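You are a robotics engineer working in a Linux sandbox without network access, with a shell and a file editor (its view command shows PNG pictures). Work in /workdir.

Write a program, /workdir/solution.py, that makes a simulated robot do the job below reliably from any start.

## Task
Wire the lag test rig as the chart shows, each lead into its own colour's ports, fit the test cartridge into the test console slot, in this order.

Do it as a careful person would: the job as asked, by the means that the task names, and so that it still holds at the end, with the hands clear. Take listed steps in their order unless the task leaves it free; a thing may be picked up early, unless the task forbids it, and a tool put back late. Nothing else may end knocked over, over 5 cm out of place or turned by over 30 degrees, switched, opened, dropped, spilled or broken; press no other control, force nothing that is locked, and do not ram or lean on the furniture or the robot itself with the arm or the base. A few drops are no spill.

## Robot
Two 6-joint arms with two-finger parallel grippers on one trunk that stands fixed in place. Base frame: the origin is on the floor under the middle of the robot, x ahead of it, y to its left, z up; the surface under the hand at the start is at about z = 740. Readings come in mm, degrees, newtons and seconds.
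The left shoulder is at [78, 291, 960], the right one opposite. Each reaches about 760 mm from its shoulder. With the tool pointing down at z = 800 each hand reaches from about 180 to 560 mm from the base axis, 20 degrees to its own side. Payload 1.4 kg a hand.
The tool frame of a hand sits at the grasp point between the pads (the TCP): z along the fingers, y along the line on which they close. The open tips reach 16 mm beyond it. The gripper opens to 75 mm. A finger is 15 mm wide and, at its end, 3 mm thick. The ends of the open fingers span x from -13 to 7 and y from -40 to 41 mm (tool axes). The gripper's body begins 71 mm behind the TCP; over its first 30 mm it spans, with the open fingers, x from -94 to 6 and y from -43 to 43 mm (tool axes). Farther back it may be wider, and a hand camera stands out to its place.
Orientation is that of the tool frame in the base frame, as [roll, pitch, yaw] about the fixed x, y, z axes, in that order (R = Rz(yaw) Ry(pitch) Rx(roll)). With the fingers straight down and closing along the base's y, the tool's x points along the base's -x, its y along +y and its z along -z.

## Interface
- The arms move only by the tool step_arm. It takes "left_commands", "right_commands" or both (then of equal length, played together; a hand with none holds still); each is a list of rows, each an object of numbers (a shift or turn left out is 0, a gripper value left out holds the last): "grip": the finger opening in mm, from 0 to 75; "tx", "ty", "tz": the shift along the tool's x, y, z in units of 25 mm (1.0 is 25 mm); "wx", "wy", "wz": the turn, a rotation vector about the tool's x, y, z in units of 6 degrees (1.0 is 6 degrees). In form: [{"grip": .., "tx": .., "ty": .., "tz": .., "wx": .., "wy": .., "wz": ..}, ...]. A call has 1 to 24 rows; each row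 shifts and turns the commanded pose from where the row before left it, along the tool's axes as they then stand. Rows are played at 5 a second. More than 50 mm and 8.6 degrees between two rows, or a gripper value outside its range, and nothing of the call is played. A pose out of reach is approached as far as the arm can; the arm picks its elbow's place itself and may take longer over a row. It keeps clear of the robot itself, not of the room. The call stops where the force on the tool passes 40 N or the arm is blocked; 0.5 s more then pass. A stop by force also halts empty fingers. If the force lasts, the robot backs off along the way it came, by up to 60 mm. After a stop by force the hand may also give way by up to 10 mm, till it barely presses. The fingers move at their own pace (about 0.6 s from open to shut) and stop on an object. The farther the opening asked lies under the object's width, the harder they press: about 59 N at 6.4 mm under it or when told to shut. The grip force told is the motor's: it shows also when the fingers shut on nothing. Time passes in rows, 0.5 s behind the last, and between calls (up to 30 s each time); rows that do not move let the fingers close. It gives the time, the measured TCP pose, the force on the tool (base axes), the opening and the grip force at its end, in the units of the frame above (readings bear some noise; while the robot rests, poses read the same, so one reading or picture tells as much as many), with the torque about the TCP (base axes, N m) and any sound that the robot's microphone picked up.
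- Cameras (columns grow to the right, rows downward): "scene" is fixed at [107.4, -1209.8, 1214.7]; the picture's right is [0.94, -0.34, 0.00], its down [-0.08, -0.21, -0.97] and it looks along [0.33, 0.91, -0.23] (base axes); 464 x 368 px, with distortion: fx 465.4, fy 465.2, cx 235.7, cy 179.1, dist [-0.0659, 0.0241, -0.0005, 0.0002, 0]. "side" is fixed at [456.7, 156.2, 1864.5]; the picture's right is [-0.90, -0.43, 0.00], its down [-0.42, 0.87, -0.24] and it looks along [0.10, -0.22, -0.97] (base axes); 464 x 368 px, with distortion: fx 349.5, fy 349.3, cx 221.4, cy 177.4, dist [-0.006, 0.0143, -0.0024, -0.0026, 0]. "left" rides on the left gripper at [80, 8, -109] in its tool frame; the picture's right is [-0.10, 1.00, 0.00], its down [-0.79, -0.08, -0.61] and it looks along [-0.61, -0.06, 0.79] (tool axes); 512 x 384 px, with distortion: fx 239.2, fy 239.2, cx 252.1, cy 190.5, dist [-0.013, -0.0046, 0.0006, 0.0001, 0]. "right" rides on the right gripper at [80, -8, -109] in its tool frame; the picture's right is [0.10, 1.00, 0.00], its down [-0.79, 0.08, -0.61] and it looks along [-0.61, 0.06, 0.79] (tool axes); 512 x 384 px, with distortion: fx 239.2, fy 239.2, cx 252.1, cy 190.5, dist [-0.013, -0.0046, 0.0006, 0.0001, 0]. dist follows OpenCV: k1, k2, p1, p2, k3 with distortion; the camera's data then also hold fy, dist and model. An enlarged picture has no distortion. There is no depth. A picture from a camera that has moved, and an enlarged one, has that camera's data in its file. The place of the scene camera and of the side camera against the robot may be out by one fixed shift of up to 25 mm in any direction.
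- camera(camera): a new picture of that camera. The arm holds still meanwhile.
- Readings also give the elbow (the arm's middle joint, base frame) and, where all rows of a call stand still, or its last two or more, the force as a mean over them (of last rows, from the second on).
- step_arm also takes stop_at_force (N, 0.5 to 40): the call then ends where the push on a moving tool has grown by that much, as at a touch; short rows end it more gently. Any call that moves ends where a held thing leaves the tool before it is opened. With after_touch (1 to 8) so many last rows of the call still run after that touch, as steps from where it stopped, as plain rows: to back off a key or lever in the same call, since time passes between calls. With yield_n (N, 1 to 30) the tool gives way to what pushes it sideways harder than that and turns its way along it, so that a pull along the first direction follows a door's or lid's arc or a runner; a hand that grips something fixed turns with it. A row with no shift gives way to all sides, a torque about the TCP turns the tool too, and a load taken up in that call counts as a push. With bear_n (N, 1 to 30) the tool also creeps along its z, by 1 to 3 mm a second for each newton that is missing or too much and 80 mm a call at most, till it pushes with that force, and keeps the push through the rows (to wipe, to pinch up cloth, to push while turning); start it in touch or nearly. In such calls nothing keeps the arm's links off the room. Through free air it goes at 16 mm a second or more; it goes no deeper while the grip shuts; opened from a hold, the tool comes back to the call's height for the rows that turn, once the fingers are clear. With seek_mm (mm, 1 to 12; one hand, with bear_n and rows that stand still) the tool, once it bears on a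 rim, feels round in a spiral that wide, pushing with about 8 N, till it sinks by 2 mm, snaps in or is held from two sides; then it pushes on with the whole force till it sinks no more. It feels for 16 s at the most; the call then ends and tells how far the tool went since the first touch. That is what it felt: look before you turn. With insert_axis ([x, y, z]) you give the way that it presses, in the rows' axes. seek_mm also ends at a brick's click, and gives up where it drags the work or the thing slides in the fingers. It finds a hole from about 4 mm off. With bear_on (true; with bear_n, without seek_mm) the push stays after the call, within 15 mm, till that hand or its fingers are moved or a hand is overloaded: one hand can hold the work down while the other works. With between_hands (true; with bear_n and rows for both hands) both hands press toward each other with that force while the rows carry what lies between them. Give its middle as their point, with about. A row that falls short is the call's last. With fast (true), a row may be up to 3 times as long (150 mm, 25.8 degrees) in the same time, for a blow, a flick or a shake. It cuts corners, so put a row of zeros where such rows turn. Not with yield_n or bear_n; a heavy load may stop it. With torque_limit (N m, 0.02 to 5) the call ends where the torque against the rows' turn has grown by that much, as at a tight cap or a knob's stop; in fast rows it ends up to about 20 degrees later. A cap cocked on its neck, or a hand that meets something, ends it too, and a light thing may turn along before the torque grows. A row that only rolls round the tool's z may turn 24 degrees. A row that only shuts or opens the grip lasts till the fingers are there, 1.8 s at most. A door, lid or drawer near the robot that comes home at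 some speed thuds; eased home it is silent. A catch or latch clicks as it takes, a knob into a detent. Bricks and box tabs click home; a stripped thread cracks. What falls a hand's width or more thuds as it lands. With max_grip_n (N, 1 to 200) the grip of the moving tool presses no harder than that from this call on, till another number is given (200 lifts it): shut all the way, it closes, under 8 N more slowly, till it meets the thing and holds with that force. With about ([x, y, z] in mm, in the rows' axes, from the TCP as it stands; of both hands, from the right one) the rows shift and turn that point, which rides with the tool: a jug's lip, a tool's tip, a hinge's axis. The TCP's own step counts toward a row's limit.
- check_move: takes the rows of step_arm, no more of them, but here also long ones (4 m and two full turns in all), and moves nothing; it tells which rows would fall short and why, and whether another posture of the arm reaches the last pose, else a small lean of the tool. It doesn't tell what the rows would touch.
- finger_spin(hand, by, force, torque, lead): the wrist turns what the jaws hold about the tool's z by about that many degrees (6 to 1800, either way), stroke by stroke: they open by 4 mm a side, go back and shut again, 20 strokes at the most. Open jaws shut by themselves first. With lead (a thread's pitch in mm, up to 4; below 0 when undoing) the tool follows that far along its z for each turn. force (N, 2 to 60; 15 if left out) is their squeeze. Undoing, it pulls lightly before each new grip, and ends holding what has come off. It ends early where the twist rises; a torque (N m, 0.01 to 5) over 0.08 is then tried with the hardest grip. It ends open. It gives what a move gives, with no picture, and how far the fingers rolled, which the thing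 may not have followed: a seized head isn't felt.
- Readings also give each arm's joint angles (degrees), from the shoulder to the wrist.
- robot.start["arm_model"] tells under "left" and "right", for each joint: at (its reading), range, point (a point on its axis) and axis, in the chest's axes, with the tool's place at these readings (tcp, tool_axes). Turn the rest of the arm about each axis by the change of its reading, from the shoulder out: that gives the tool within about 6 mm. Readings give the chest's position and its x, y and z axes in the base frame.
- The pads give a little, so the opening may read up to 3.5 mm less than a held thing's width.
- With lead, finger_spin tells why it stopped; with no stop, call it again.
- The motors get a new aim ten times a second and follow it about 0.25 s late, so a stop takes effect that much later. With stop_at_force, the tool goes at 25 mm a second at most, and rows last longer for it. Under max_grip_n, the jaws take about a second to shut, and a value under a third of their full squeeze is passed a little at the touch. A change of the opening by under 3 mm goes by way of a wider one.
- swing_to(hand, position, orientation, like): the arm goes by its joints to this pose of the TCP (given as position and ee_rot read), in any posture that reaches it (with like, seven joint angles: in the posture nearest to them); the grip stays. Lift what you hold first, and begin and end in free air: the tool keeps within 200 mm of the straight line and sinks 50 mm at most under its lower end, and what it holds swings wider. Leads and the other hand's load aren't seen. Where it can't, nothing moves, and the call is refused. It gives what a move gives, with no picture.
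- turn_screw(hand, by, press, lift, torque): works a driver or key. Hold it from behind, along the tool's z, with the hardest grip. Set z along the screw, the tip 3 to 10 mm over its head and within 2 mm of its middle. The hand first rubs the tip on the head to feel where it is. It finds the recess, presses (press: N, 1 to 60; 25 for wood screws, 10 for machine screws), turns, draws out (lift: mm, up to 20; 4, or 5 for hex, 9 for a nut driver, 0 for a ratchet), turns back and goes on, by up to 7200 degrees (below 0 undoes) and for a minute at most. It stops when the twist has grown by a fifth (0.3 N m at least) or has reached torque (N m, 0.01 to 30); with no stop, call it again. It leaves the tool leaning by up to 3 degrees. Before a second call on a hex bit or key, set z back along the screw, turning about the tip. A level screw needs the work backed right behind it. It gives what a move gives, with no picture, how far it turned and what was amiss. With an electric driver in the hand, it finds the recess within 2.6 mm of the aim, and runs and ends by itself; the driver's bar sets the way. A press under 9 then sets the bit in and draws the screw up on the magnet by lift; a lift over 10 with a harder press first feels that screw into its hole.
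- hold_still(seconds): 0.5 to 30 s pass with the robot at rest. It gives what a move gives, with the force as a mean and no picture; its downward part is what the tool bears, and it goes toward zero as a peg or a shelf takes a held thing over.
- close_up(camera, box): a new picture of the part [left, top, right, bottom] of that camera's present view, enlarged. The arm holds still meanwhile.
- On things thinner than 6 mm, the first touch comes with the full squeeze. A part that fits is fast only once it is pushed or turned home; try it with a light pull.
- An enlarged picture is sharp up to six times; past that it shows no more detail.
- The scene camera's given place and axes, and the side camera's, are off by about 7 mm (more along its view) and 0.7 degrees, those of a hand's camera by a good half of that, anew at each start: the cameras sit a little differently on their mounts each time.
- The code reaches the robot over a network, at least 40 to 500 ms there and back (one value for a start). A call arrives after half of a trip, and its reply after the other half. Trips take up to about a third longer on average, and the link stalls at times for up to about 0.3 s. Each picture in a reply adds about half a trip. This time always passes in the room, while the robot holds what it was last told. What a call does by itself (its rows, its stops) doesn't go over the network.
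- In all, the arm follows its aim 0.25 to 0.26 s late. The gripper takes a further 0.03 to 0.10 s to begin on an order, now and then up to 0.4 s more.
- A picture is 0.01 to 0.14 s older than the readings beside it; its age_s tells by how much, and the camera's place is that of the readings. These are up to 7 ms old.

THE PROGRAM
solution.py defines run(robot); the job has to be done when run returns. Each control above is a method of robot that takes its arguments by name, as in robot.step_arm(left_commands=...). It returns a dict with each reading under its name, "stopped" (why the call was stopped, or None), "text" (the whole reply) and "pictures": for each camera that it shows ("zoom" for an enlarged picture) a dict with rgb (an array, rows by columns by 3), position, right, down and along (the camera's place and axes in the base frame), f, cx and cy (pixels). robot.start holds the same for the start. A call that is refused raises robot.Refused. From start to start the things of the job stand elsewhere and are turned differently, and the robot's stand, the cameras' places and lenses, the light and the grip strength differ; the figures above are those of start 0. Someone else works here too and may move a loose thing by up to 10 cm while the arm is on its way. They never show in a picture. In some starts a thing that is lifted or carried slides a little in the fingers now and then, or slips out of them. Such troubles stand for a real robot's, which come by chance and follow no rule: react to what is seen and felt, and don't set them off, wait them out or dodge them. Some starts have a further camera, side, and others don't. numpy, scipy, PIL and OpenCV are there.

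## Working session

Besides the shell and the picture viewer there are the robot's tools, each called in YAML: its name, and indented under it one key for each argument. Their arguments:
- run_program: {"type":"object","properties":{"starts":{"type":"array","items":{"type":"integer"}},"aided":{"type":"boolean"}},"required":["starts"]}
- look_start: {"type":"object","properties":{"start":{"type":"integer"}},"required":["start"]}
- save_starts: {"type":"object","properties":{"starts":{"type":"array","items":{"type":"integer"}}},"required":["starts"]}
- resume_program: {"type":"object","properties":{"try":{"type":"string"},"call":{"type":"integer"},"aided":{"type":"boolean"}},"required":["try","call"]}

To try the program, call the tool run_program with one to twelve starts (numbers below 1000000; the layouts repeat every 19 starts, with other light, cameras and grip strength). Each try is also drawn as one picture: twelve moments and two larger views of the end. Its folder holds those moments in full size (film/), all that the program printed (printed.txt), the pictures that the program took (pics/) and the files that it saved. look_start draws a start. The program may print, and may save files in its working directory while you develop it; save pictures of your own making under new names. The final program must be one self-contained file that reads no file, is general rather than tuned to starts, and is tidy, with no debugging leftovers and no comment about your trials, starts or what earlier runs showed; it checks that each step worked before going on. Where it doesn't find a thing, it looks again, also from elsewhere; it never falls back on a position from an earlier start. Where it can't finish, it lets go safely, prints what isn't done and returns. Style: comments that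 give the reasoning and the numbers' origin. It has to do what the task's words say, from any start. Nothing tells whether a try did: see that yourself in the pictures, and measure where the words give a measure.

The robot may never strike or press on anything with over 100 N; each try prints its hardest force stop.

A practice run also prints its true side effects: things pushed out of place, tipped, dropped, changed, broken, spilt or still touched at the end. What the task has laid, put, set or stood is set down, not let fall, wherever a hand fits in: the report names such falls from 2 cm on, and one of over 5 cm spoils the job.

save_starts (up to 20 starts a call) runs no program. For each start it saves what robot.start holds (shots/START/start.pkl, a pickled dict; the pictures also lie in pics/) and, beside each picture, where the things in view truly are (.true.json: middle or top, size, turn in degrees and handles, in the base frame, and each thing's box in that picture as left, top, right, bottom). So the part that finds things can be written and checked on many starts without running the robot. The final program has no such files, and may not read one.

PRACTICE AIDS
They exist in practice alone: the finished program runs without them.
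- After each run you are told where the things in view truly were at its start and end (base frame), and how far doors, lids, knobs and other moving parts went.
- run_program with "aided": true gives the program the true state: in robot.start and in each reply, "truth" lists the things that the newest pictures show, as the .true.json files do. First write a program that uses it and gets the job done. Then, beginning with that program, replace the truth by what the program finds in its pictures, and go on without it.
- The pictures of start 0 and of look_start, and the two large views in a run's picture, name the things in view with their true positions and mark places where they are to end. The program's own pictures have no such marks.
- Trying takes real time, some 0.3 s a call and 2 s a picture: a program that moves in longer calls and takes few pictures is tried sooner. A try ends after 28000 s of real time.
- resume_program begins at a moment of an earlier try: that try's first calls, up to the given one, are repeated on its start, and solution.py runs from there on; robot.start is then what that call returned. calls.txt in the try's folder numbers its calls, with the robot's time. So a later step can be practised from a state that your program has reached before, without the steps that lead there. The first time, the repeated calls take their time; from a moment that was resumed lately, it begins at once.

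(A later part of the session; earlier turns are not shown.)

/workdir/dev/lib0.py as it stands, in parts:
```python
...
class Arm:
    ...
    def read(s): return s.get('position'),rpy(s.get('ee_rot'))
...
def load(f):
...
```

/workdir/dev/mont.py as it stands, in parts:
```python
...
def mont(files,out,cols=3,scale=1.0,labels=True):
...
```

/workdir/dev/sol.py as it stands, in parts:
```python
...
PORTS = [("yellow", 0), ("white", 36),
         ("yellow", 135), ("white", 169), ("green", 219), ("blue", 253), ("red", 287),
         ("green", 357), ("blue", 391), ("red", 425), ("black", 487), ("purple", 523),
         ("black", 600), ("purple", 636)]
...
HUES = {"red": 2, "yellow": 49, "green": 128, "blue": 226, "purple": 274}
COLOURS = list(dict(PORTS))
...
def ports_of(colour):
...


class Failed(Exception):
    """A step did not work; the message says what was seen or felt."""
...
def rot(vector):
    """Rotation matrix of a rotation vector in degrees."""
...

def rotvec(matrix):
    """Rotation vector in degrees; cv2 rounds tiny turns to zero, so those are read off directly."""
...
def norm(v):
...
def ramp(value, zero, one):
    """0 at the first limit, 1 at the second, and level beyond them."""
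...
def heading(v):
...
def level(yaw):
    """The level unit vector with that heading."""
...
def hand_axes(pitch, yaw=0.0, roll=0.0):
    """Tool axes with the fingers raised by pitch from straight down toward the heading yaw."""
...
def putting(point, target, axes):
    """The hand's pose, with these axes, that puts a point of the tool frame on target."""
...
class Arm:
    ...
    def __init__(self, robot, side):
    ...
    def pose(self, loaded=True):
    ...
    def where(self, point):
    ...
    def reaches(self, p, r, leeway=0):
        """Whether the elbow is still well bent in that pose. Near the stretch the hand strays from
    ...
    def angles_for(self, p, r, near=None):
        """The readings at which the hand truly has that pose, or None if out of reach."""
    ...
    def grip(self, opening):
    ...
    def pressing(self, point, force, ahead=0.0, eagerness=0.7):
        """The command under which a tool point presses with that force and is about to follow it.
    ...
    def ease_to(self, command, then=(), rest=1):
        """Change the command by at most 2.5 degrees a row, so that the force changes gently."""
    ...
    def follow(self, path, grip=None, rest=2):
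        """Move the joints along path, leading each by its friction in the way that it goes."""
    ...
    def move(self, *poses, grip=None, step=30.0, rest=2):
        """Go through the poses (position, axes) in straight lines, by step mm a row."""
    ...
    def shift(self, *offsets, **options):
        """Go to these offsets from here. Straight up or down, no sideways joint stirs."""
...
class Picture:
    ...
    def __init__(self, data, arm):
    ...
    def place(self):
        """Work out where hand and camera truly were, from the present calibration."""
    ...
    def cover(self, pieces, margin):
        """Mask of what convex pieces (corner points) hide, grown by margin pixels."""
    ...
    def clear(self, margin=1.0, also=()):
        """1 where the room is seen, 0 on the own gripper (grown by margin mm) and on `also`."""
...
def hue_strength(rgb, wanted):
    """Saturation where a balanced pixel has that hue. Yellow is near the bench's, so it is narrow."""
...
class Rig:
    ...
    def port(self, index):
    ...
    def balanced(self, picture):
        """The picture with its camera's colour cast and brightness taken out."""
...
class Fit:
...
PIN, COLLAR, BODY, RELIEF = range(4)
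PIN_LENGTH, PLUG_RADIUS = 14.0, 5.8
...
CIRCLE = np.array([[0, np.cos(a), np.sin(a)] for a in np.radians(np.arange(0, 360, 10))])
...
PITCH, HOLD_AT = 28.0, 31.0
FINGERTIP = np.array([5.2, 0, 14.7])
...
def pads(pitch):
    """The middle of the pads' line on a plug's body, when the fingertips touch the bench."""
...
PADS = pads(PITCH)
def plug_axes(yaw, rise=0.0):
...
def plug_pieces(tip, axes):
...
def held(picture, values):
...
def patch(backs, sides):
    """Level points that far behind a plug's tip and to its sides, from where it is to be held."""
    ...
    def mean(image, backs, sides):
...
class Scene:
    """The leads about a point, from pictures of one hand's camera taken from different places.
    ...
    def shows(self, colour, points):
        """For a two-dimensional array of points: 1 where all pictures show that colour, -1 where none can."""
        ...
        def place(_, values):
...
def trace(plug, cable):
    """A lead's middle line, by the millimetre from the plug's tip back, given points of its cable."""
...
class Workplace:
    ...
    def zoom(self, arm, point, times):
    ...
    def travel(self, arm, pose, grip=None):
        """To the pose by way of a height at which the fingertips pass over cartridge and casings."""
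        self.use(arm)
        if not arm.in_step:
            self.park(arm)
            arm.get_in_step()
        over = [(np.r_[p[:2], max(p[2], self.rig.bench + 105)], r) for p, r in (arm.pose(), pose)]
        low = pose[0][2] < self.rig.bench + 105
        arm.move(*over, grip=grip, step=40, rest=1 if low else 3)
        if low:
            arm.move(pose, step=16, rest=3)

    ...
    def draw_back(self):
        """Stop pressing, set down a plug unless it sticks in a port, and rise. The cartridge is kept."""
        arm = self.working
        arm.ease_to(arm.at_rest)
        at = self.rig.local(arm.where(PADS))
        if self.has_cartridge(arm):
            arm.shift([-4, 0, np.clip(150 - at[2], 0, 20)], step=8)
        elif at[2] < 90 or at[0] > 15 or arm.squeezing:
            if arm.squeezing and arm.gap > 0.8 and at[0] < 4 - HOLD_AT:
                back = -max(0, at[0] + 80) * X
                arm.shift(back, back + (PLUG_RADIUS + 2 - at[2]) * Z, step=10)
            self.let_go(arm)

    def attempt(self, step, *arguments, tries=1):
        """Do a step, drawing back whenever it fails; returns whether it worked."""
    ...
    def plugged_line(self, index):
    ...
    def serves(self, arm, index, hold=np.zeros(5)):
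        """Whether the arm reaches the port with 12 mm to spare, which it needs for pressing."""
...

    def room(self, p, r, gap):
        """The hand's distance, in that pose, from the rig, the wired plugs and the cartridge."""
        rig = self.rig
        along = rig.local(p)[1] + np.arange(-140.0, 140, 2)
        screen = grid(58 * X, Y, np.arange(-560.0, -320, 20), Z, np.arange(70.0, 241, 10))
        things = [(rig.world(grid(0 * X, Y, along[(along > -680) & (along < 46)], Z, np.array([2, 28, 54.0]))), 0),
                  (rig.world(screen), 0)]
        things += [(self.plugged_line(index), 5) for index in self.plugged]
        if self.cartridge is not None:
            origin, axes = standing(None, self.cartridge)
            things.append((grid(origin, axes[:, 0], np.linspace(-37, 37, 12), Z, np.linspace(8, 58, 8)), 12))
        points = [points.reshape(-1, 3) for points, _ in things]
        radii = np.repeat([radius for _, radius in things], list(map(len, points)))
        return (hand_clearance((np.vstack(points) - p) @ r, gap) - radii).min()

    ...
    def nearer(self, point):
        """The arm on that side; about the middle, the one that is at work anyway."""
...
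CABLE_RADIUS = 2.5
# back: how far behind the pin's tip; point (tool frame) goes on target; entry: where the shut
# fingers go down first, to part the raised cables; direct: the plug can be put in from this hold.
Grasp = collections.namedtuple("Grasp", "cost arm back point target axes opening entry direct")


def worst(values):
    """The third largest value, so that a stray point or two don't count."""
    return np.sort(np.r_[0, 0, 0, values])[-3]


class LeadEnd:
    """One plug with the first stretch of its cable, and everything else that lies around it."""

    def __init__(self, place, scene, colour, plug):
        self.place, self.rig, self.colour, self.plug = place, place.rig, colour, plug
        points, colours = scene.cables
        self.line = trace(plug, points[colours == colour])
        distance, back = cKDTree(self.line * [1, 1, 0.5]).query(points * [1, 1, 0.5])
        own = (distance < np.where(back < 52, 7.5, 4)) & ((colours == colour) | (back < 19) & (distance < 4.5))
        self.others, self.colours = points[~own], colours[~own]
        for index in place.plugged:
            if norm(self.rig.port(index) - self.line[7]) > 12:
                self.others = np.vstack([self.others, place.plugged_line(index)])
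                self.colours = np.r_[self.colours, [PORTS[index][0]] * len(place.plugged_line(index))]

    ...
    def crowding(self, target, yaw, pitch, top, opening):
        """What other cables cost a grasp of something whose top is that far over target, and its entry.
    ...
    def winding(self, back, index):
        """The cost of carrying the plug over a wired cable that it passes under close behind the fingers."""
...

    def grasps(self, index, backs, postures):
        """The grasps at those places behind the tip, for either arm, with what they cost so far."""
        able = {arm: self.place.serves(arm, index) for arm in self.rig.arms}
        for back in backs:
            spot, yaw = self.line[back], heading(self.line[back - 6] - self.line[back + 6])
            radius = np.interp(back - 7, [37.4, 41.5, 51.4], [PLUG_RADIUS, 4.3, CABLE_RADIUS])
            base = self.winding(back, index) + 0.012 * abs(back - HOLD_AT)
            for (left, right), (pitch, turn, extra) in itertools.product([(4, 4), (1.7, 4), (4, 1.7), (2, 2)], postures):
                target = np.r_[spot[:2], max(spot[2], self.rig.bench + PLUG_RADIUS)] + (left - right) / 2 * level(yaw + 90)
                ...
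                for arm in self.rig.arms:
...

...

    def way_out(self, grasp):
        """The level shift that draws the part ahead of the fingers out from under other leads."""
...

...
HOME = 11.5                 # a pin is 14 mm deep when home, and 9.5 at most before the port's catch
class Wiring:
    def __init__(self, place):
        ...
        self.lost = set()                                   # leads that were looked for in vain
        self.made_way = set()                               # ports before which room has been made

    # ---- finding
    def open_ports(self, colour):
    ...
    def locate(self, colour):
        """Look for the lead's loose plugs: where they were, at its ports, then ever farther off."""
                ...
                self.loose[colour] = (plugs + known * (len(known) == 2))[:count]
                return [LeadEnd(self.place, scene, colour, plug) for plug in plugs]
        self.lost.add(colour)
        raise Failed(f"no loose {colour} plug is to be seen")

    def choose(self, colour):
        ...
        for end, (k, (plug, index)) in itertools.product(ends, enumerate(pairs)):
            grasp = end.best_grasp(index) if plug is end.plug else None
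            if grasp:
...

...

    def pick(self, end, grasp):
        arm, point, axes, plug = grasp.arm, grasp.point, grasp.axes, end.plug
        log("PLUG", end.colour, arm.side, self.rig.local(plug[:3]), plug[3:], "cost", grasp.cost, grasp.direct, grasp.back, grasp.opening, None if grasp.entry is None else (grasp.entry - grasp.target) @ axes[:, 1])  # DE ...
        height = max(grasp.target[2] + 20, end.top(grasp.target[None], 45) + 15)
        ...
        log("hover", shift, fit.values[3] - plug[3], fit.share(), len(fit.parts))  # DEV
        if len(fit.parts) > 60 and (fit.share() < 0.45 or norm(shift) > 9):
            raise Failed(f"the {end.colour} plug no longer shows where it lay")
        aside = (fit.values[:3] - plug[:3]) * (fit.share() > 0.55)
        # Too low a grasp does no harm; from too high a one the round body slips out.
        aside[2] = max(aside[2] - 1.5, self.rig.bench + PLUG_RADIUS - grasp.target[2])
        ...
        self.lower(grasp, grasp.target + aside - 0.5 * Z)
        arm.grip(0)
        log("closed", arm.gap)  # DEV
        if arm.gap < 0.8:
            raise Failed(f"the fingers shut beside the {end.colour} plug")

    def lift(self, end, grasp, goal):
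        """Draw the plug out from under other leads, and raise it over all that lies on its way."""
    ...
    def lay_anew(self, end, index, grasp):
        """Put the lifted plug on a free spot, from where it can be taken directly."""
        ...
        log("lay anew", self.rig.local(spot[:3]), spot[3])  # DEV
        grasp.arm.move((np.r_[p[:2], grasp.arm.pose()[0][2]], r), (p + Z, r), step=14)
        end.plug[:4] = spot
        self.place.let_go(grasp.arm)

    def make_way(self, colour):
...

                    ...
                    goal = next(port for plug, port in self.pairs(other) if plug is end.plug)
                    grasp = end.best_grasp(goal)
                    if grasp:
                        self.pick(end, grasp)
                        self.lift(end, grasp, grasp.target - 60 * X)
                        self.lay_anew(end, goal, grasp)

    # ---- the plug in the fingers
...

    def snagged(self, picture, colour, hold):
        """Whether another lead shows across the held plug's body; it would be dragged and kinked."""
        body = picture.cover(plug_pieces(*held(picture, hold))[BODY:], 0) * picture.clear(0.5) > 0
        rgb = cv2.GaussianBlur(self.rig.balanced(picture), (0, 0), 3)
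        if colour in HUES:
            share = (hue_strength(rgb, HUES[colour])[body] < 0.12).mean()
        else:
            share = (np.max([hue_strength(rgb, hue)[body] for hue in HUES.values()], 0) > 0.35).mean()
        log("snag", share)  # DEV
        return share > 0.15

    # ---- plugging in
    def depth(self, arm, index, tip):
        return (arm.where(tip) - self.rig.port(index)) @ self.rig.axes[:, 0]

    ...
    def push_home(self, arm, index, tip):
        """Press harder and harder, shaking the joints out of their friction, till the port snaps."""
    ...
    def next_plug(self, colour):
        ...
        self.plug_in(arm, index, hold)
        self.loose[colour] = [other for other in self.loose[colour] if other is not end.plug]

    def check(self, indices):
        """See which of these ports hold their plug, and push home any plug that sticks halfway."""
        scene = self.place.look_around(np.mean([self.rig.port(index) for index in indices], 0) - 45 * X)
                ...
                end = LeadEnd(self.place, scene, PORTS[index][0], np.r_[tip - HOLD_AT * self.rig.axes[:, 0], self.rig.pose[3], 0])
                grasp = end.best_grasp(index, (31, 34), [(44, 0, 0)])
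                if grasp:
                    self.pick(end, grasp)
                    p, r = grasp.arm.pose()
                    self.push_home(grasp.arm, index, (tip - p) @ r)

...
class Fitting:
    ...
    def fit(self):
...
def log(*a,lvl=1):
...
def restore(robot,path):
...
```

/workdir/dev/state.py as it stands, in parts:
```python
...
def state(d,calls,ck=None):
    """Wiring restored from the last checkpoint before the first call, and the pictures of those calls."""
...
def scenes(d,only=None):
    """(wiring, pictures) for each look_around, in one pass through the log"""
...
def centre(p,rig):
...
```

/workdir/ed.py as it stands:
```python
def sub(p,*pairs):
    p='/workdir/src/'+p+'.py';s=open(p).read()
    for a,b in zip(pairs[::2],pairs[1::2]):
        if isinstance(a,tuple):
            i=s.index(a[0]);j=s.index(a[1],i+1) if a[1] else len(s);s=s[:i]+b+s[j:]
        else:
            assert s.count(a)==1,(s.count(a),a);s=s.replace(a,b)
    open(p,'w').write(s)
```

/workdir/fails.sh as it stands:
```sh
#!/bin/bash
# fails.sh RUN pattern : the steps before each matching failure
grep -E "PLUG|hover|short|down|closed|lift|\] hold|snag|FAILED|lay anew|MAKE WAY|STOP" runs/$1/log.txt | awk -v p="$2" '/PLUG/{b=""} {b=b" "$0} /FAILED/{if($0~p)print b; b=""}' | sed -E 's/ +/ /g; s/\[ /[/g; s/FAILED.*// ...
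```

View /workdir/tmp/a.png

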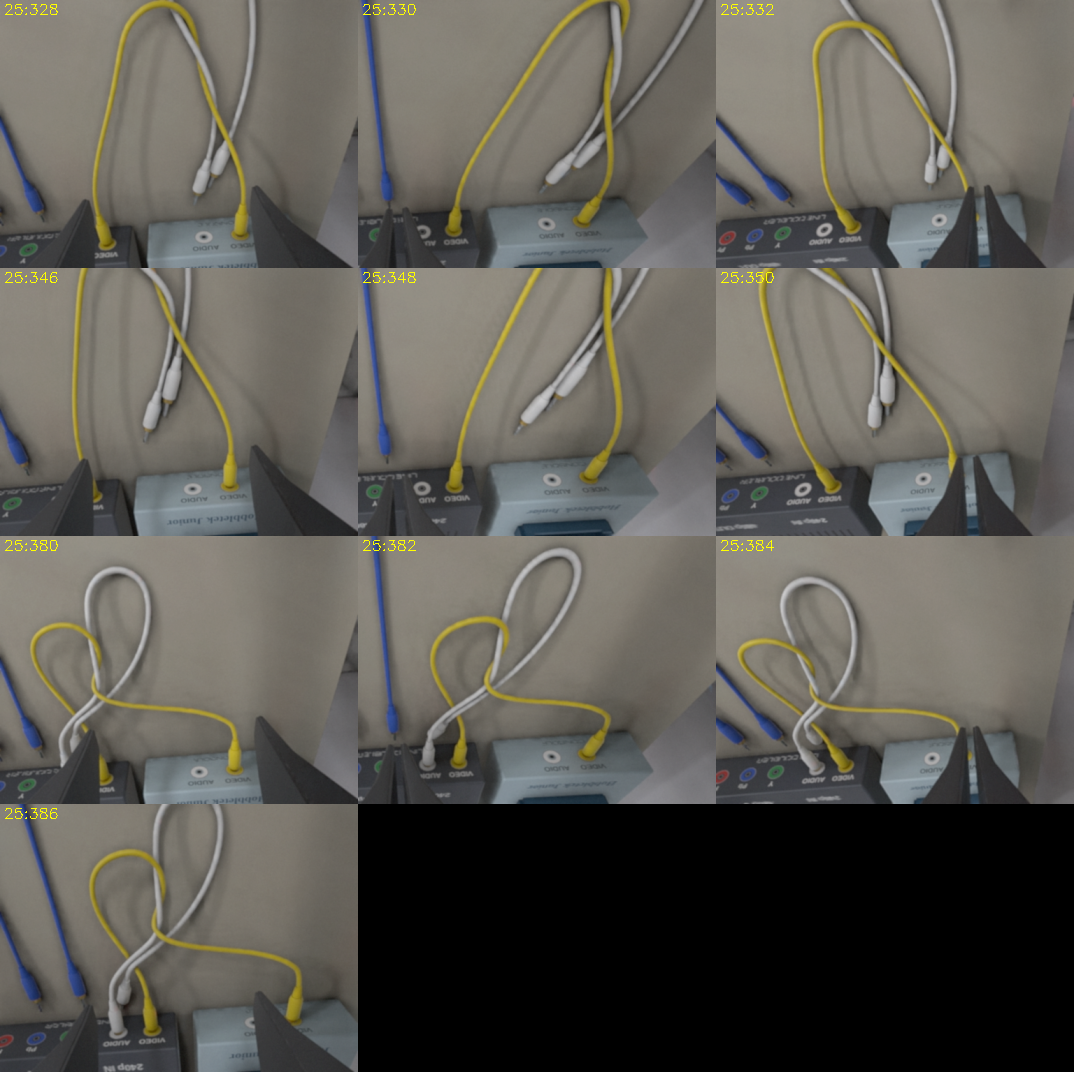

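```bash
cd /workdir && cat > dev/gaps.py <<'E'
import glob,re,collections,sys
H=collections.defaultdict(list)
for f in sorted(glob.glob('/workdir/runs/0*/log.txt')):
    if f.split('/')[3][:3]<sys.argv[1]: continue
    back=None
    for l in open(f):
        m=re.search(r'PLUG.* (True|False) (\d+) ',l)
        if m: back=int(m[2])
        m=re.search(r'\[(\d+)\] closed ([\d.-]+)',l)
        if m and back: H[back].append((float(m[2]),f.split('/')[3].replace('_start','_')+':'+m[1]))
for b in sorted(H):
    g=[x[0] for x in H[b]]
    print(b,len(g),sorted(collections.Counter(round(x*2)/2 for x in g).items()),[x[1] for x in H[b] if x[0]>11][:8])
E
python3 dev/gaps.py 016; ./fails.sh 018_start31 "shut beside" | head -3; python3 - <<'E'
import pickle
f=open('/workdir/runs/018_start31/log.pkl','rb');n=-1;k=0
while True:
    try:e=pickle.load(f)
    except EOFError:break
    n+=1
    if 'body' in e[2]['text'] and n and k<3:
        k+=1;print(n,[l for l in e[2]['text'].split('\n') if 'body' in l],{x:e[2][x] for x in e[2] if x.startswith(list(e[1])[0][:4]) and x.endswith(('position','rot','angles','elbow'))})
E
```

```text
24 9 [(10.0, 8), (14.5, 1)] ['018_25:339']
29 10 [(10.0, 10)] []
31 111 [(2.0, 1), (10.0, 109), (13.5, 1)] ['018_25:356']
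34 1 [(10.0, 1)] []
37 5 [(10.0, 5)] []
40 9 [(10.0, 9)] []
60 9 [(0.0, 2), (1.0, 1), (2.0, 4), (2.5, 1), (4.0, 1)] []
70 5 [(0.0, 2), (2.0, 2), (2.5, 1)] []
80 4 [(0.0, 2), (1.0, 1), (2.0, 1)] []
90 9 [(0.0, 8), (1.5, 1)] []
100 12 [(0.0, 10), (1.5, 1), (2.5, 1)] []
 [267] PLUG white left [-141.3 -86.9 7.4] [14.4 -2.3] cost 1.6 False 90 13.0 None [269] STOP ['t: 451.7', "left hand out of reach, approached as far as the arm can: row 3 (row 3: the arm would meet the robot's body; short by 5.0 mm and 0.0 degrees)", "left joints allow a turn about the tool's z of: [0.0, -100.0]"] [270] hover [-
 [289] PLUG white left [-141.2 -86.6 7.9 ] [13.8 -2.8] cost 1.6 False 90 13.0 None [291] STOP ['t: 493.5', "left hand out of reach, approached as far as the arm can: row 3 (row 3: the arm would meet the robot's body; short by 7.0 mm and 0.0 degrees)", "left joints allow a turn about the tool's z of: [0.0, -100.0]"] [292] hover [
 [311] PLUG white left [-140.9 -86.7 7.6] [14.4 -2.0] cost 1.6 False 90 13.0 None [313] STOP ['t: 536.2', "left hand out of reach, approached as far as the arm can: row 3 (row 3: the arm would meet the robot's body; short by 7.0 mm and 0.0 degrees)", "left joints allow a turn about the tool's z of: [0.0, -100.0]"] [314] hover [-
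269 ["left hand out of reach, approached as far as the arm can: row 3 (row 3: the arm would meet the robot's body; short by 5.0 mm and 0.0 degrees)"] {'left_position': [316.7, 280.4, 819.6], 'left_ee_rot': [-176.9, 34.8, -164.0], 'left_joint angles': [7.8, -8.6, 0.0, 157.3, -2.1, 100.4, 19.7], 'left_elbow': [40.9, 303.1, 1221.0]}
275 ["left hand out of reach, approached as far as the arm can: row 13 (row 13: the arm would meet the robot's body; short by 5.0 mm and 1.0 degrees)"] {'left_position': [323.7, 279.0, 783.5], 'left_ee_rot': [-175.3, 38.4, -164.6], 'left_joint angles': [7.7, 3.3, 0.0, 163.2, -24.1, 99.7, 18.2], 'left_elbow': [95.1, 295.0, 1224.0]}
291 ["left hand out of reach, approached as far as the arm can: row 3 (row 3: the arm would meet the robot's body; short by 7.0 mm and 0.0 degrees)"] {'left_position': [316.1, 282.5, 816.6], 'left_ee_rot': [-176.8, 34.1, -163.5], 'left_joint angles': [7.1, -7.8, 0.0, 157.3, -2.5, 100.0, 19.6], 'left_elbow': [45.1, 302.0, 1221.8]}
```

```bash
cd /workdir && cp -r src src_v2 && python3 - <<'E'
from ed import sub
sub('b_arm',
('    def reaches(self','    def angles_for'),
'''    def reaches(self, p, r, leeway=0):
        """Whether that pose is well inside the joints' ranges.

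        Near the stretch the hand strays from its readings by a centimetre, the sooner the more the
        wrist misreads. With the elbow folded to 157 degrees the wrist meets the shoulder.
        """
        q = self.angles_for(p, r, np.array([0, 30, 95, 40, 90, 0.0]))
        return (q is not None and 38 + 2.2 * abs(self.errors[3]) - leeway < q[2] < 151
                and np.all((q > self.low + 6) & (q < self.high - 6)))

''',
('    def move(self','    def shift('),
'''    def move(self, *poses, grip=None, step=30.0, rest=2, insist=True):
        """Go through the poses (position, axes) in straight lines, by step mm a row.

        What is out of reach on the way is left out, and so is the end unless it is insisted on.
        """
        (p, r), q, path = self.pose(loaded=False), self.q, []
        for goal, axes in poses:
            turn = rotvec(axes @ r.T)
            parts = int(max(norm(goal - p) / step, norm(turn) / 6)) + 1
            for share in np.arange(1, parts + 1) / parts:
                found = self.angles_for(p + share * (goal - p), rot(share * turn) @ r, q)
                end = insist and share == 1 and goal is poses[-1][0]
                if found is not None and (end or found[2] > 24):
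                    q = found
                    path.append(q)
                elif end:
                    raise Failed(f"the {self.side} hand cannot reach {np.round(goal)}")
            p, r = goal, axes
        self.follow(path or [q], grip, rest)

''')
E
ls dev; cat dev/exp7.py build.py
```

```text
__pycache__
blk.py
exp1.py
exp2.py
exp3.py
exp4.py
exp5.py
exp6.py
exp7.py
final.py
fitkin.py
gaps.py
hooks.py
jam.py
kin.py
lag.py
lag2.py
lead.py
lib0.py
lim.py
mk80.py
mont.py
pk.py
recal.py
replay.py
sfm.py
show.py
sol.py
state.py
t1.py
t10.py
t11.py
t12.py
t13.py
t14.py
t15.py
t16.py
t17.py
t18.py
t19.py
t2.py
t20.py
t21.py
t22.py
t23.py
t24.py
t25.py
t26.py
t27.py
t3.py
t4.py
t5.py
t6.py
t7.py
t8.py
t9.py
t_start.py
test_cal.py
tune_cart.py
tune_cart2.py
tune_finger.py
tune_plug.py
tune_plug2.py
util.py
def _run(robot):
    place=Workplace(robot);fit=Fitting(place)
    place.park(place.right);place.survey(place.left)
    place.attempt(fit.stand_aside,tries=2)
    place.attempt(fit.fit,tries=2);place.park(place.left);print(fit.home)
import glob,sys,re
final='--final' in sys.argv
extra=[a for a in sys.argv[1:] if a.endswith('.py')]
src=''.join(open(f).read() for f in sorted(glob.glob('/workdir/src/*.py')))
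if final:
    src=''.join(l for l in src.splitlines(True) if not l.rstrip().endswith('# DEV')).rstrip()+'\n'
else:
    src+='\n'+open('/workdir/dev/hooks.py').read()
    for f in extra: src+='\n'+open(f).read()
    open('/workdir/dev/sol.py','w').write(src)
open('/workdir/solution.py','w').write(src)
```

```bash
cd /workdir && cat dev/t26.py dev/t27.py dev/util.py; grep -h "\] snag" runs/018*/log.txt | awk '{print $3}' | sort -n | uniq -c | tr '\n' ';'
```

```text
from state import *
rows=[]
for d in ('015_start0','015_start9','015_start3','015_start15'):
    R_=[]
    for w,col,pics in scenes(d):
        for p in pics:
            R_.append(p.q[2])
    R_=np.array(R_);print(d,len(R_),np.percentile(R_,[0,5,10,25,50]),(R_<40).sum())
    q=np.array([q for n,a,q0,qs,q,rep in replay(d)]);print('  all moves',np.percentile(q[:,2],[0,2,5,10,25,50]))
from state import *
import sys
res=collections.defaultdict(list)
for d in sys.argv[1:]:
    for k,(w,col,pics) in enumerate(scenes(d)):
        if col is not None and k%3: continue
        c=centre(pics[0],w.rig)
        if w.rig.local(c)[0]<-130: continue
        near=[i for i in range(14) if abs((w.rig.port(i)-c)[1])<95]
        if not near: continue
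        s=Scene(w.place,c,pics)
        for i in near:
            out=[];sol.log=lambda *a,**k:out.append(a)
            s.depth_in(i);a=[o for o in out if o[0]=='  port'][0]
            res[PORTS[i][0],i in w.place.plugged].append((round(a[3],2),round(float(a[4]),2),d[9:],pics[0].n))
for k in sorted(res):
    v=sorted(res[k],key=lambda t:(t[0]+t[1]/2)*(1 if k[1] else -1));print(k,len(v),[(round(float(t[0]+t[1]/2),2),float(t[0]),*t[2:]) for t in v[:4]])
import sys; sys.path.insert(0,'/workdir/dev')
from sol import *
from scipy.spatial import cKDTree
import sol,pickle,glob
from lib0 import load
from mont import mont
def draw(pic,*sets,scale=1.5,crop=None,gamma=0.8):
    im=(255*(pic.rgb/255)**gamma).astype(np.uint8)[...,::-1];o=np.zeros(2)
    if crop is not None:
        c,s=crop;o=np.clip(np.array(c)-s/2,0,np.maximum(pic.size-s,0)).astype(int);im=im[o[1]:o[1]+s,o[0]:o[0]+s]
    im=cv2.resize(im,None,fx=scale,fy=scale,interpolation=cv2.INTER_CUBIC)
    for pts,col in zip(sets,[(255,0,255),(0,255,0),(255,255,0),(0,0,255)]):
        for u in (np.array(pts).reshape(-1,2)-o+.5)*scale-.5:
            u=np.round(u).astype(int)
            if 0<=u[0]<im.shape[1] and 0<=u[1]<im.shape[0]: im[u[1],u[0]]=col;im[u[1],u[0]-1]=col
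    return im
     61 0.0;     10 0.01;      8 0.02;      6 0.03;      8 0.04;      3 0.05;      3 0.06;      4 0.08;      2 0.1;      1 0.11;      3 0.13;      2 0.14;      1 0.15;      2 0.16;      1 0.17;      1 0.19;      1 0.21;      1 0.22;      2 0.23;      3 0.25;      2 0.26;      1 0.38;      1 0.41;      1 0.45;
```

```bash
cd /workdir/dev && cat > t28.py <<'E'
from state import *
import re
out=[]
for D in sorted(glob.glob('/workdir/runs/018_*'))+sorted(glob.glob('/workdir/runs/016_*')):
    d=D.split('/')[-1];L=open(D+'/log.txt').read().split('\n');items={}
    for k,l in enumerate(L):
        m=re.search(r'PLUG (\w+)',l)
        if m: col=m[1]
        m=re.match(r'\[(\d+)\] snag ([\d.]+)',l)
        if m and float(m[2])>=0.04:
            items[int(m[1])]=(col,float(m[2]),np.array(re.search(r'hold \[(.*)\]',L[k-1])[1].split(),float))
    for n in items:
        w,(p,)=state(d,[n]);col,s,hold=items[n];p.gap=2*PLUG_RADIUS
        tip,axes=held(p,hold)
        masks={k:p.cover([tip+np.vstack([5.4*CIRCLE-b*X for b in k])@axes.T],0)*p.clear(0.5)>0 for k in [(19,38)]}
        full=p.cover(plug_pieces(tip,axes)[BODY:],0)*p.clear(.5)>0
        top=p.cover([tip+np.vstack([5.5*CIRCLE[1:18]-b*X for b in (21,38)])@axes.T],0)*p.clear(0.5)*(1-p.cover([tip+(5.8*CIRCLE-20*X)@axes.T],0))>0
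        out.append((d,n,col,s,w.rig.balanced(p),full,top))
pickle.dump(out,open('/workdir/tmp/snag.pkl','wb'))
E
time python3 t28.py; cat > t29.py <<'E'
from util import *
ims=[]
for d,n,col,s,rgb0,full,top in pickle.load(open('/workdir/tmp/snag.pkl','rb')):
    rgb=cv2.GaussianBlur(rgb0,(0,0),3)
    bad=hue_strength(rgb,HUES[col])<0.12 if col in HUES else np.max([hue_strength(rgb,h) for h in HUES.values()],0)>0.35
    print(d[9:],n,col,s,round(bad[top].mean(),2),top.sum(),end=' | ')
    if s>0.12 or bad[top].mean()>0.08:
        im=(255*np.clip(rgb0,0,1)**.75).astype(np.uint8)[...,::-1].copy()
        cv2.drawContours(im,cv2.findContours(top.astype(np.uint8),0,1)[0],-1,(255,255,0),1);cv2.putText(im,f'{d[9:]}:{n}',(110,30),0,1,(0,255,255),2)
        ims.append(cv2.resize(im[:300,100:420],None,fx=.5,fy=.5,interpolation=cv2.INTER_AREA))
mont(ims,'/workdir/tmp/a.png',7,1)
E
python3 t29.py
```

```text
2 229 purple 0.05 0.03 2677 | 2 329 green 0.08 0.02 2445 | 2 355 green 0.1 0.09 3523 | 2 520 blue 0.04 0.04 2275 | 20 75 purple 0.19 0.04 2577 | 20 93 purple 0.14 0.01 2729 | 20 128 purple 0.13 0.02 2731 | 20 333 green 0.04 0.0 1866 | 20 361 green 0.08 0.09 2651 | 24 412 purple 0.08 0.01 2640 | 25 126 purple 0.17 0.0 2883 | 25 144 purple 0.13 0.02 3012 | 25 171 purple 0.04 0.0 2488 | 25 474 green 0.08 0.05 2415 | 26 207 green 0.25 0.01 1948 | 26 231 green 0.25 0.02 2002 | 26 257 green 0.23 0.01 2782 | 26 282 green 0.26 0.01 1969 | 26 305 green 0.25 0.01 2124 | 26 328 green 0.21 0.01 2116 | 26 353 green 0.23 0.01 2137 | 26 437 purple 0.06 0.0 3357 | 26 468 purple 0.26 0.03 3003 | 26 486 purple 0.22 0.0 3142 | 26 504 purple 0.16 0.01 3263 | 26 522 purple 0.15 0.02 3185 | 26 540 purple 0.13 0.03 3428 | 26 740 green 0.04 0.02 328 | 26 805 green 0.1 0.03 2128 | 31 75 purple 0.16 0.0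 2707 | 31 93 purple 0.11 0.0 2549 | 31 429 green 0.06 0.05 1936 | 31 456 green 0.14 0.03 1941 | 32 493 purple 0.06 0.01 2368 | 32 538 purple 0.05 0.03 2340 | 36 185 green 0.05 0.02 2446 | 36 214 green 0.04 0.07 2469 | 36 366 purple 0.04 0.08 2171 | 36 396 purple 0.45 0.38 1907 | 36 415 purple 0.41 0.38 2287 | 36 434 purple 0.38 0.31 2319 | 36 470 purple 0.04 0.04 2184 | 36 571 blue 0.04 0.02 2929 | 
real	0m2.139s
user	0m1.606s
sys	0m0.665s
```

View /workdir/tmp/a.png

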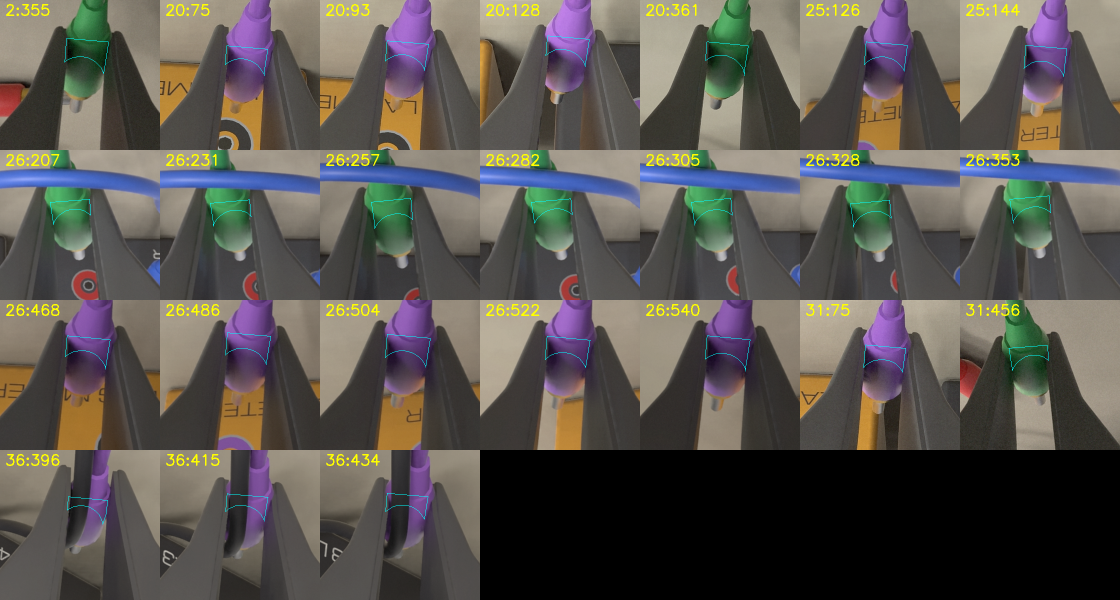

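```bash
cd /workdir && python3 - <<'E'
from ed import sub
sub('m_job',
'arm.move(*over, grip=grip, step=40, rest=1 if low else 3)','arm.move(*over, grip=grip, step=40, rest=1 if low else 3, insist=not low)',
'''    def room(self, p, r, gap):
        """The hand's distance, in that pose, from the rig, the wired plugs and the cartridge."""''',
'''    def room(self, p, r, gap, port=None):
        """The hand's distance, in that pose, from rig, cartridge and wired plugs but that port's."""''',
'(self.plugged_line(index), 5) for index in self.plugged]','(self.plugged_line(index), 5) for index in self.plugged if index != port]')
sub('n_grasp',
('# back: how far','def worst'),
'''# back: how far behind the pin's tip; point (tool frame) goes on target; entry: where the shut
# fingers go down first, to part the raised cables; direct: the plug can be put in from this hold.
Grasp = collections.namedtuple("Grasp", "cost arm back point target axes width opening entry direct")


''',
'''    def __init__(self, place, scene, colour, plug):
        self.place, self.rig, self.colour, self.plug = place, place.rig, colour, plug
        points, colours = scene.cables
        self.line = trace(plug, points[colours == colour])
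''','''    def __init__(self, place, scene, colour, plug, loose=()):
        self.place, self.rig, self.colour, self.plug = place, place.rig, colour, plug
        points, colours = scene.cables
        self.line = trace(plug, points[colours == colour])
        for other in loose:                     # their pins have no colour to be found by
            pin = other[:3] + patch(range(18), (-1, 1)) @ plug_axes(*other[3:]).T
            points, colours = np.vstack([points, pin]), np.r_[colours, ["metal"] * len(pin)]
''',
('    def grasps(self','    def way_out'),
'''    def grasps(self, index, backs, postures, tried):
        """The grasps at those places behind the tip, for either arm, with what they cost so far."""
        able = {arm: self.place.serves(arm, index) for arm in self.rig.arms}
        for back in backs:
            spot, yaw = self.line[back], heading(self.line[back - 6] - self.line[back + 6])
            radius = np.interp(back - 7, [37.4, 41.5, 51.4], [PLUG_RADIUS, 4.3, CABLE_RADIUS])
            base = self.winding(back, index) + 0.012 * abs(back - HOLD_AT)
            for (left, right), (pitch, turn, extra) in itertools.product([(4, 4), (1.7, 4), (4, 1.7), (2, 2)], postures):
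                target = np.r_[spot[:2], max(spot[2], self.rig.bench + PLUG_RADIUS)] + (left - right) / 2 * level(yaw + 90)
                opening, fits = 2 * radius + left + right, not extra and 29 <= back <= 40
                pitch += fits * np.clip(self.plug[4] - np.clip(self.plug[4], -2, 2), -25, 12)
                cost, entry = self.crowding(target, yaw + turn, pitch, spot[2] + radius - target[2], opening)
                # Leaning fingers get at a thin cable with one corner only.
                cost += base + extra + 0.06 * (8 - left - right) + 0.02 * (pitch - 5) * (radius < 4)
                for arm in self.rig.arms:
                    direct, far = fits and able[arm], arm is not self.place.nearer(self.rig.port(index))
                    stale = sum(0.45 * ramp(abs(back - old.back), 14, 2) + 0.1 * (old.arm is arm)
                                for old in tried if old.direct == direct)
                    yield Grasp(cost + stale + 0.9 * (not direct) + 0.1 * far, arm, back, pads(pitch), target,
                                hand_axes(pitch, yaw + turn), 2 * radius, opening, entry, direct)

    def best_grasp(self, index, tried=(), backs=(31, 34, 29, 37, 40, 24, 46, 60, 70, 80, 90, 100),
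                   postures=((PITCH, 0, 0), (5, 0, 0.1), (15, 0, 0.1), (40, 0, 0.2), (PITCH, 180, 0.3), (5, 180, 0.3))):
        """The cheapest grasp that is in reach and leaves the hand room; None if there is none.

        A posture is pitch, turn and extra cost. Grasps like those tried before cost more.
        """
        best, reached = None, {}
        for grasp in sorted(self.grasps(index, backs, postures, tried), key=lambda grasp: grasp.cost):
            if best and best.cost <= grasp.cost:
                break
            p, r = putting(grasp.point, grasp.target, grasp.axes)
            key = (grasp.arm, grasp.back, r.tobytes())
            if key not in reached:
                reached[key] = grasp.arm.reaches(p - 4 * X, r) and self.place.room(p, r, 10, index) > 3
            room = self.place.room(p, r, grasp.opening, index) if reached[key] else 0
            if room > 3:
                grasp = grasp._replace(cost=grasp.cost + 0.6 * ramp(room, 10, 3))
                best = grasp if not best or grasp.cost < best.cost else best
        return best

''')
sub('p_wire',
'''        self.made_way = set()                               # ports before which room has been made
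''','''        self.made_way = set()                               # ports before which room has been made
        self.tried = collections.defaultdict(list)          # by port: the grasps at its plug so far
''',
'''                return [LeadEnd(self.place, scene, colour, plug) for plug in plugs]
''','''                near = [plug for other in COLOURS for plug in self.loose[other]
                        if scene.shows(other, plug[None, None, :3]) > 0.3]
                return [LeadEnd(self.place, scene, colour, plug, near) for plug in plugs]
''',
'grasp = end.best_grasp(index) if','grasp = end.best_grasp(index, self.tried[index]) if',
'''    def pick(self, end, grasp):
        arm, point, axes, plug = grasp.arm, grasp.point, grasp.axes, end.plug
''','''    def pick(self, end, index, grasp):
        arm, point, axes, plug = grasp.arm, grasp.point, grasp.axes, end.plug
        self.tried[index].append(grasp)
''',
'''        if len(fit.parts) > 60 and (fit.share() < 0.45 or norm(shift) > 9):
            raise Failed(f"the {end.colour} plug no longer shows where it lay")
        aside = (fit.values[:3] - plug[:3]) * (fit.share() > 0.55)
''','''        # If the look round has twice found it here, other leads merely hide it from this side.
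        if len(fit.parts) > 60 and (fit.share() < 0.45 or norm(shift) > 9) and norm(plug[:3] - self.missed_at) > 6:
            self.missed_at = plug[:3]
            raise Failed(f"the {end.colour} plug no longer shows where it lay")
        aside = (fit.values[:3] - plug[:3]) * (fit.share() > 0.55 and norm(shift) < 9)
''',
'''        self.tried = collections''','''        self.missed_at = np.zeros(3)                        # where a plug last failed to show from close by
        self.tried = collections''',
'''        arm.grip(0)
        log("closed", arm.gap)  # DEV
        if arm.gap < 0.8:
            raise Failed(f"the fingers shut beside the {end.colour} plug")
''','''        if grasp.width < 8 and grasp.target[2] < self.rig.bench + 9:    # a thin cable is taken off the bench itself
            arm.ease_to(arm.pressing(FINGERTIP, -3 * Z, 2, 1), rest=2)
            log("pressed", arm.where(point) - grasp.target - aside)  # DEV
            self.place.zoom(arm, grasp.target, 4)  # DEV
        arm.grip(0)
        log("closed", arm.gap)  # DEV
        # The pads give: the opening reads 10 on a plug, 2 on a cable, and 13 on a plug and another's pin.
        if not 0.4 < arm.gap < grasp.width + 0.5:
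            raise Failed(f"the fingers have shut beside the {end.colour} lead, or on more than it")
''',
'''        grasp.arm.move((np.r_[p[:2], grasp.arm.pose()[0][2]], r), (p + Z, r), step=14)
''','''        grasp.arm.move((np.r_[p[:2], grasp.arm.pose()[0][2]], r), (p + 13 * Z, r), step=14, rest=1)
        grasp.arm.move((p + Z, r), step=3)
''',
'grasp = end.best_grasp(goal)','grasp = end.best_grasp(goal)',
'''                        self.pick(end, grasp)
                        self.lift(end, grasp, grasp.target - 60 * X)
                        self.lay_anew(end, goal, grasp)
''','''                        self.pick(end, goal, grasp)
                        self.lift(end, grasp, grasp.target - 60 * X)
                        self.lay_anew(end, goal, grasp)
                        self.tried[goal].clear()
''',
('    def snagged(','    # ---- plugging in'),
'''    def snagged(self, picture, colour, hold):
        """Whether another lead shows on the held plug's body; it would be dragged and kinked."""
        tip, axes = held(picture, hold)
        body, nose = (picture.cover([tip + np.vstack([5.6 * CIRCLE - back * X for back in (18, rear)]) @ axes.T], 0)
                      * picture.clear(0.5) > 0 for rear in (38, 20))
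        rgb = cv2.GaussianBlur(self.rig.balanced(picture), (0, 0), 3)
        shares = [(hue_strength(rgb, hue)[body] > 0.4).mean() for other, hue in HUES.items() if other != colour]
        if colour in HUES:                      # black and white have no hue, but nor has the gloss on its nose
            shares.append((hue_strength(rgb, HUES[colour])[body & ~nose] < 0.12).mean() - 0.05)
        log("snag", max(shares))  # DEV
        return max(shares) > 0.15

''',
'''        self.pick(end, grasp)
        self.lift(end, grasp, self.rig.port''','''        self.pick(end, index, grasp)
        self.lift(end, grasp, self.rig.port''',
'''        self.loose[colour] = [other for other in self.loose[colour] if other is not end.plug]
''','''        self.loose[colour] = [other for other in self.loose[colour] if other is not end.plug]
        if self.place.plugged[index] < HOME:
            self.check([index])
''',
'''                grasp = end.best_grasp(index, (31, 34), [(44, 0, 0)])
                if grasp:
                    self.pick(end, grasp)
''','''                grasp = end.best_grasp(index, (), (31, 34), [(44, 0, 0), (36, 0, 0.1), (PITCH, 0, 0.2)])
                if grasp:
                    self.pick(end, index, grasp)
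''')
sub('m_job','arm.gap > 0.8 and','arm.gap > 0.4 and',
'arm.shift(back, back + (PLUG_RADIUS + 2 - at[2]) * Z, step=10)','arm.shift(back, back + (PLUG_RADIUS + 2 - at[2]) * Z, step=6)')
E
python3 build.py; cd dev; cat > t30.py <<'E'
from state import *
d='018_start20'
for w,col,pics in scenes(d):
    if col is None:
        j=w.place
        for i,dep in j.plugged.items():
            if dep<HOME and abs((centre(pics[0],w.rig)-w.rig.port(i))[1])<100:
                s=Scene(j,centre(pics[0],w.rig),pics);tip=w.rig.port(i)+dep*X
                e=LeadEnd(j,s,PORTS[i][0],np.r_[tip-HOLD_AT*X,0,0])
                g=e.best_grasp(i,(),(31,34),[(44,0,0),(36,0,.1),(28,0,.2)]);print(pics[0].n,i,dep,g and (g.cost,g.arm.side,g.back,g.opening,g.entry,g.axes[2,2]))
E
python3 t30.py; grep -E "CKPT|CHECK" ../runs/018_start20/log.txt | tail -50 | head -24 | tr '\n' ' '
```

```text
582 0 6.518786695909361 (np.float64(0.0), 'left', 31, np.float64(19.6), None, np.float64(-0.7193398003386512))
608 0 6.482078634082132 (np.float64(0.0), 'left', 31, np.float64(19.6), None, np.float64(-0.7193398003386512))
634 0 7.492286238368441 (np.float64(0.0), 'left', 31, np.float64(19.6), None, np.float64(-0.7193398003386512))
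[567] CHECK 13 14.51 [567] CKPT [573] CHECK 7 13.68 [573] CHECK 8 13.68 [573] CHECK 9 13.96 [573] CKPT [580] CHECK 4 13.79 [580] CHECK 5 13.4 [580] CHECK 6 13.99 [580] CKPT [586] CHECK 0 6.48 [586] CHECK 1 12.83 [586] CHECK 2 13.94 [586] CHECK 3 13.81 [586] CKPT [593] CHECK 10 14.37 [593] CHECK 11 13.92 [593] CHECK 12 13.48 [593] CHECK 13 14.23 [593] CKPT [599] CHECK 7 13.49 [599] CHECK 8 13.95 [599] CHECK 9 14.3 [599] CKPT 
```

```bash
cd /workdir; grep -l restore dev/exp*.py; ls runs/018_start24 | tr '\n' ' '; ls runs/018_start20 | grep ck_5 | tr '\n' ' '; head -3 runs/018_start24/calls.txt | cut -c1-200
```

```text
calls.txt ck_106.pkl ck_133.pkl ck_165.pkl ck_189.pkl ck_214.pkl ck_262.pkl ck_288.pkl ck_319.pkl ck_345.pkl ck_372.pkl ck_397.pkl ck_501.pkl ck_527.pkl ck_561.pkl ck_597.pkl ck_604.pkl ck_610.pkl ck_617.pkl ck_62.pkl ck_632.pkl film film.png log.pkl log.txt pics printed.txt solution.py ck_506.pkl ck_533.pkl ck_561.pkl ck_567.pkl ck_573.pkl ck_580.pkl ck_586.pkl ck_593.pkl ck_599.pkl 1 1.6 s step_arm
2 4.7 s step_arm
3 4.8 s camera
```

```bash
cd /workdir && python3 - <<'E'
from ed import sub
sub('p_wire','''                    self.push_home(grasp.arm, index, (tip - p) @ r)
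''','''                    self.push_home(grasp.arm, index, (tip - p) @ r)
                    if grasp.arm.squeezing:
                        raise Failed("the plug does not go farther in")
''')
E
cat > dev/exp8.py <<'E'
def _run(robot):
    w=restore(robot,'/workdir/runs/018_start24/ck_62.pkl')[0];place=w.place
    w.tried=collections.defaultdict(list);w.missed_at=np.zeros(3)
    def one(col,back):
        for end in w.locate(col)[:1]:
            i=ports_of(col)[0];g=end.best_grasp(i,(),(back,))
            if g:
                w.pick(end,i,g);w.lift(end,g,g.target-20*X);place.zoom(g.arm,g.arm.where(PADS),2);log('after lift',g.arm.gap)
                w.lay_anew(end,i,g)
    for col,back in [('blue',90),('blue',70),('yellow',100),('white',80),('green',90),('red',60),('purple',90),('black',100)]:
        place.attempt(one,col,back)
E
python3 build.py dev/exp8.py
```

```text
(no output)
```

resume_program:
  try: "018_start24"
  call: 62

```text
start 24: the program ran to its end; ended at 364 s after 166 calls; force stops 0; side effects: none; picture: runs/019_start24/film.png
truly, at the start (base frame, mm): yellow lead middle [334.0, 267.0, 743.0]; yellow plug middle [448.0, 274.0, 746.0], turned -98.0 degrees; yellow plug middle [441.0, 228.0, 746.0], turned -98.0 degrees; white lead middle [371.0, 330.0, 745.0]; white plug middle [440.0, 425.0, 746.0], turned -65.0 degrees; white plug middle [459.0, 383.0, 746.0], turned -65.0 degrees; green lead middle [331.0, 36.0, 744.0]; green plug middle [430.0, 83.0, 746.0], turned -79.0 degrees; green plug middle [448.0, 45.0, 746.0], turned -77.0 degrees; blue lead middle [324.0, 176.0, 743.0]; blue plug middle [439.0, 172.0, 746.0], turned -104.0 degrees; blue plug middle [428.0, 127.0, 746.0], turned -104.0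 degrees; red lead middle [350.0, 22.0, 745.0]; red plug middle [460.0, -10.0, 746.0], turned -115.0 degrees; red plug middle [442.0, -46.0, 746.0], turned -118.0 degrees; black lead middle [350.0, -284.0, 743.0]
truly, at the end (base frame, mm): yellow lead middle [314.0, 263.0, 743.0]; yellow plug middle [445.0, 274.0, 746.0], turned -92.0 degrees; yellow plug middle [398.0, 221.0, 746.0], turned -82.0 degrees; white lead middle [360.0, 305.0, 745.0]; white plug middle [386.0, 410.0, 746.0], turned -55.0 degrees; white plug middle [450.0, 377.0, 746.0], turned -59.0 degrees; green lead middle [288.0, 52.0, 746.0]; green plug middle [385.0, 100.0, 746.0], turned -71.0 degrees; green plug middle [391.0, 85.0, 746.0], turned -92.0 degrees; blue lead middle [321.0, 127.0, 744.0]; blue plug middle [407.0, 188.0, 746.0], turned 134.0 degrees; blue plug middle [434.0, 138.0, 747.0], turned 90.0 degrees; red lead middle [303.0, 29.0, 747.0]; red plug middle [394.0, 122.0, 747.0], turned -62.0 degrees; red plug middle [417.0, -36.0, 746.0], turned -106.0 degrees; black lead middle [330.0, -269.0, 744.0]
```

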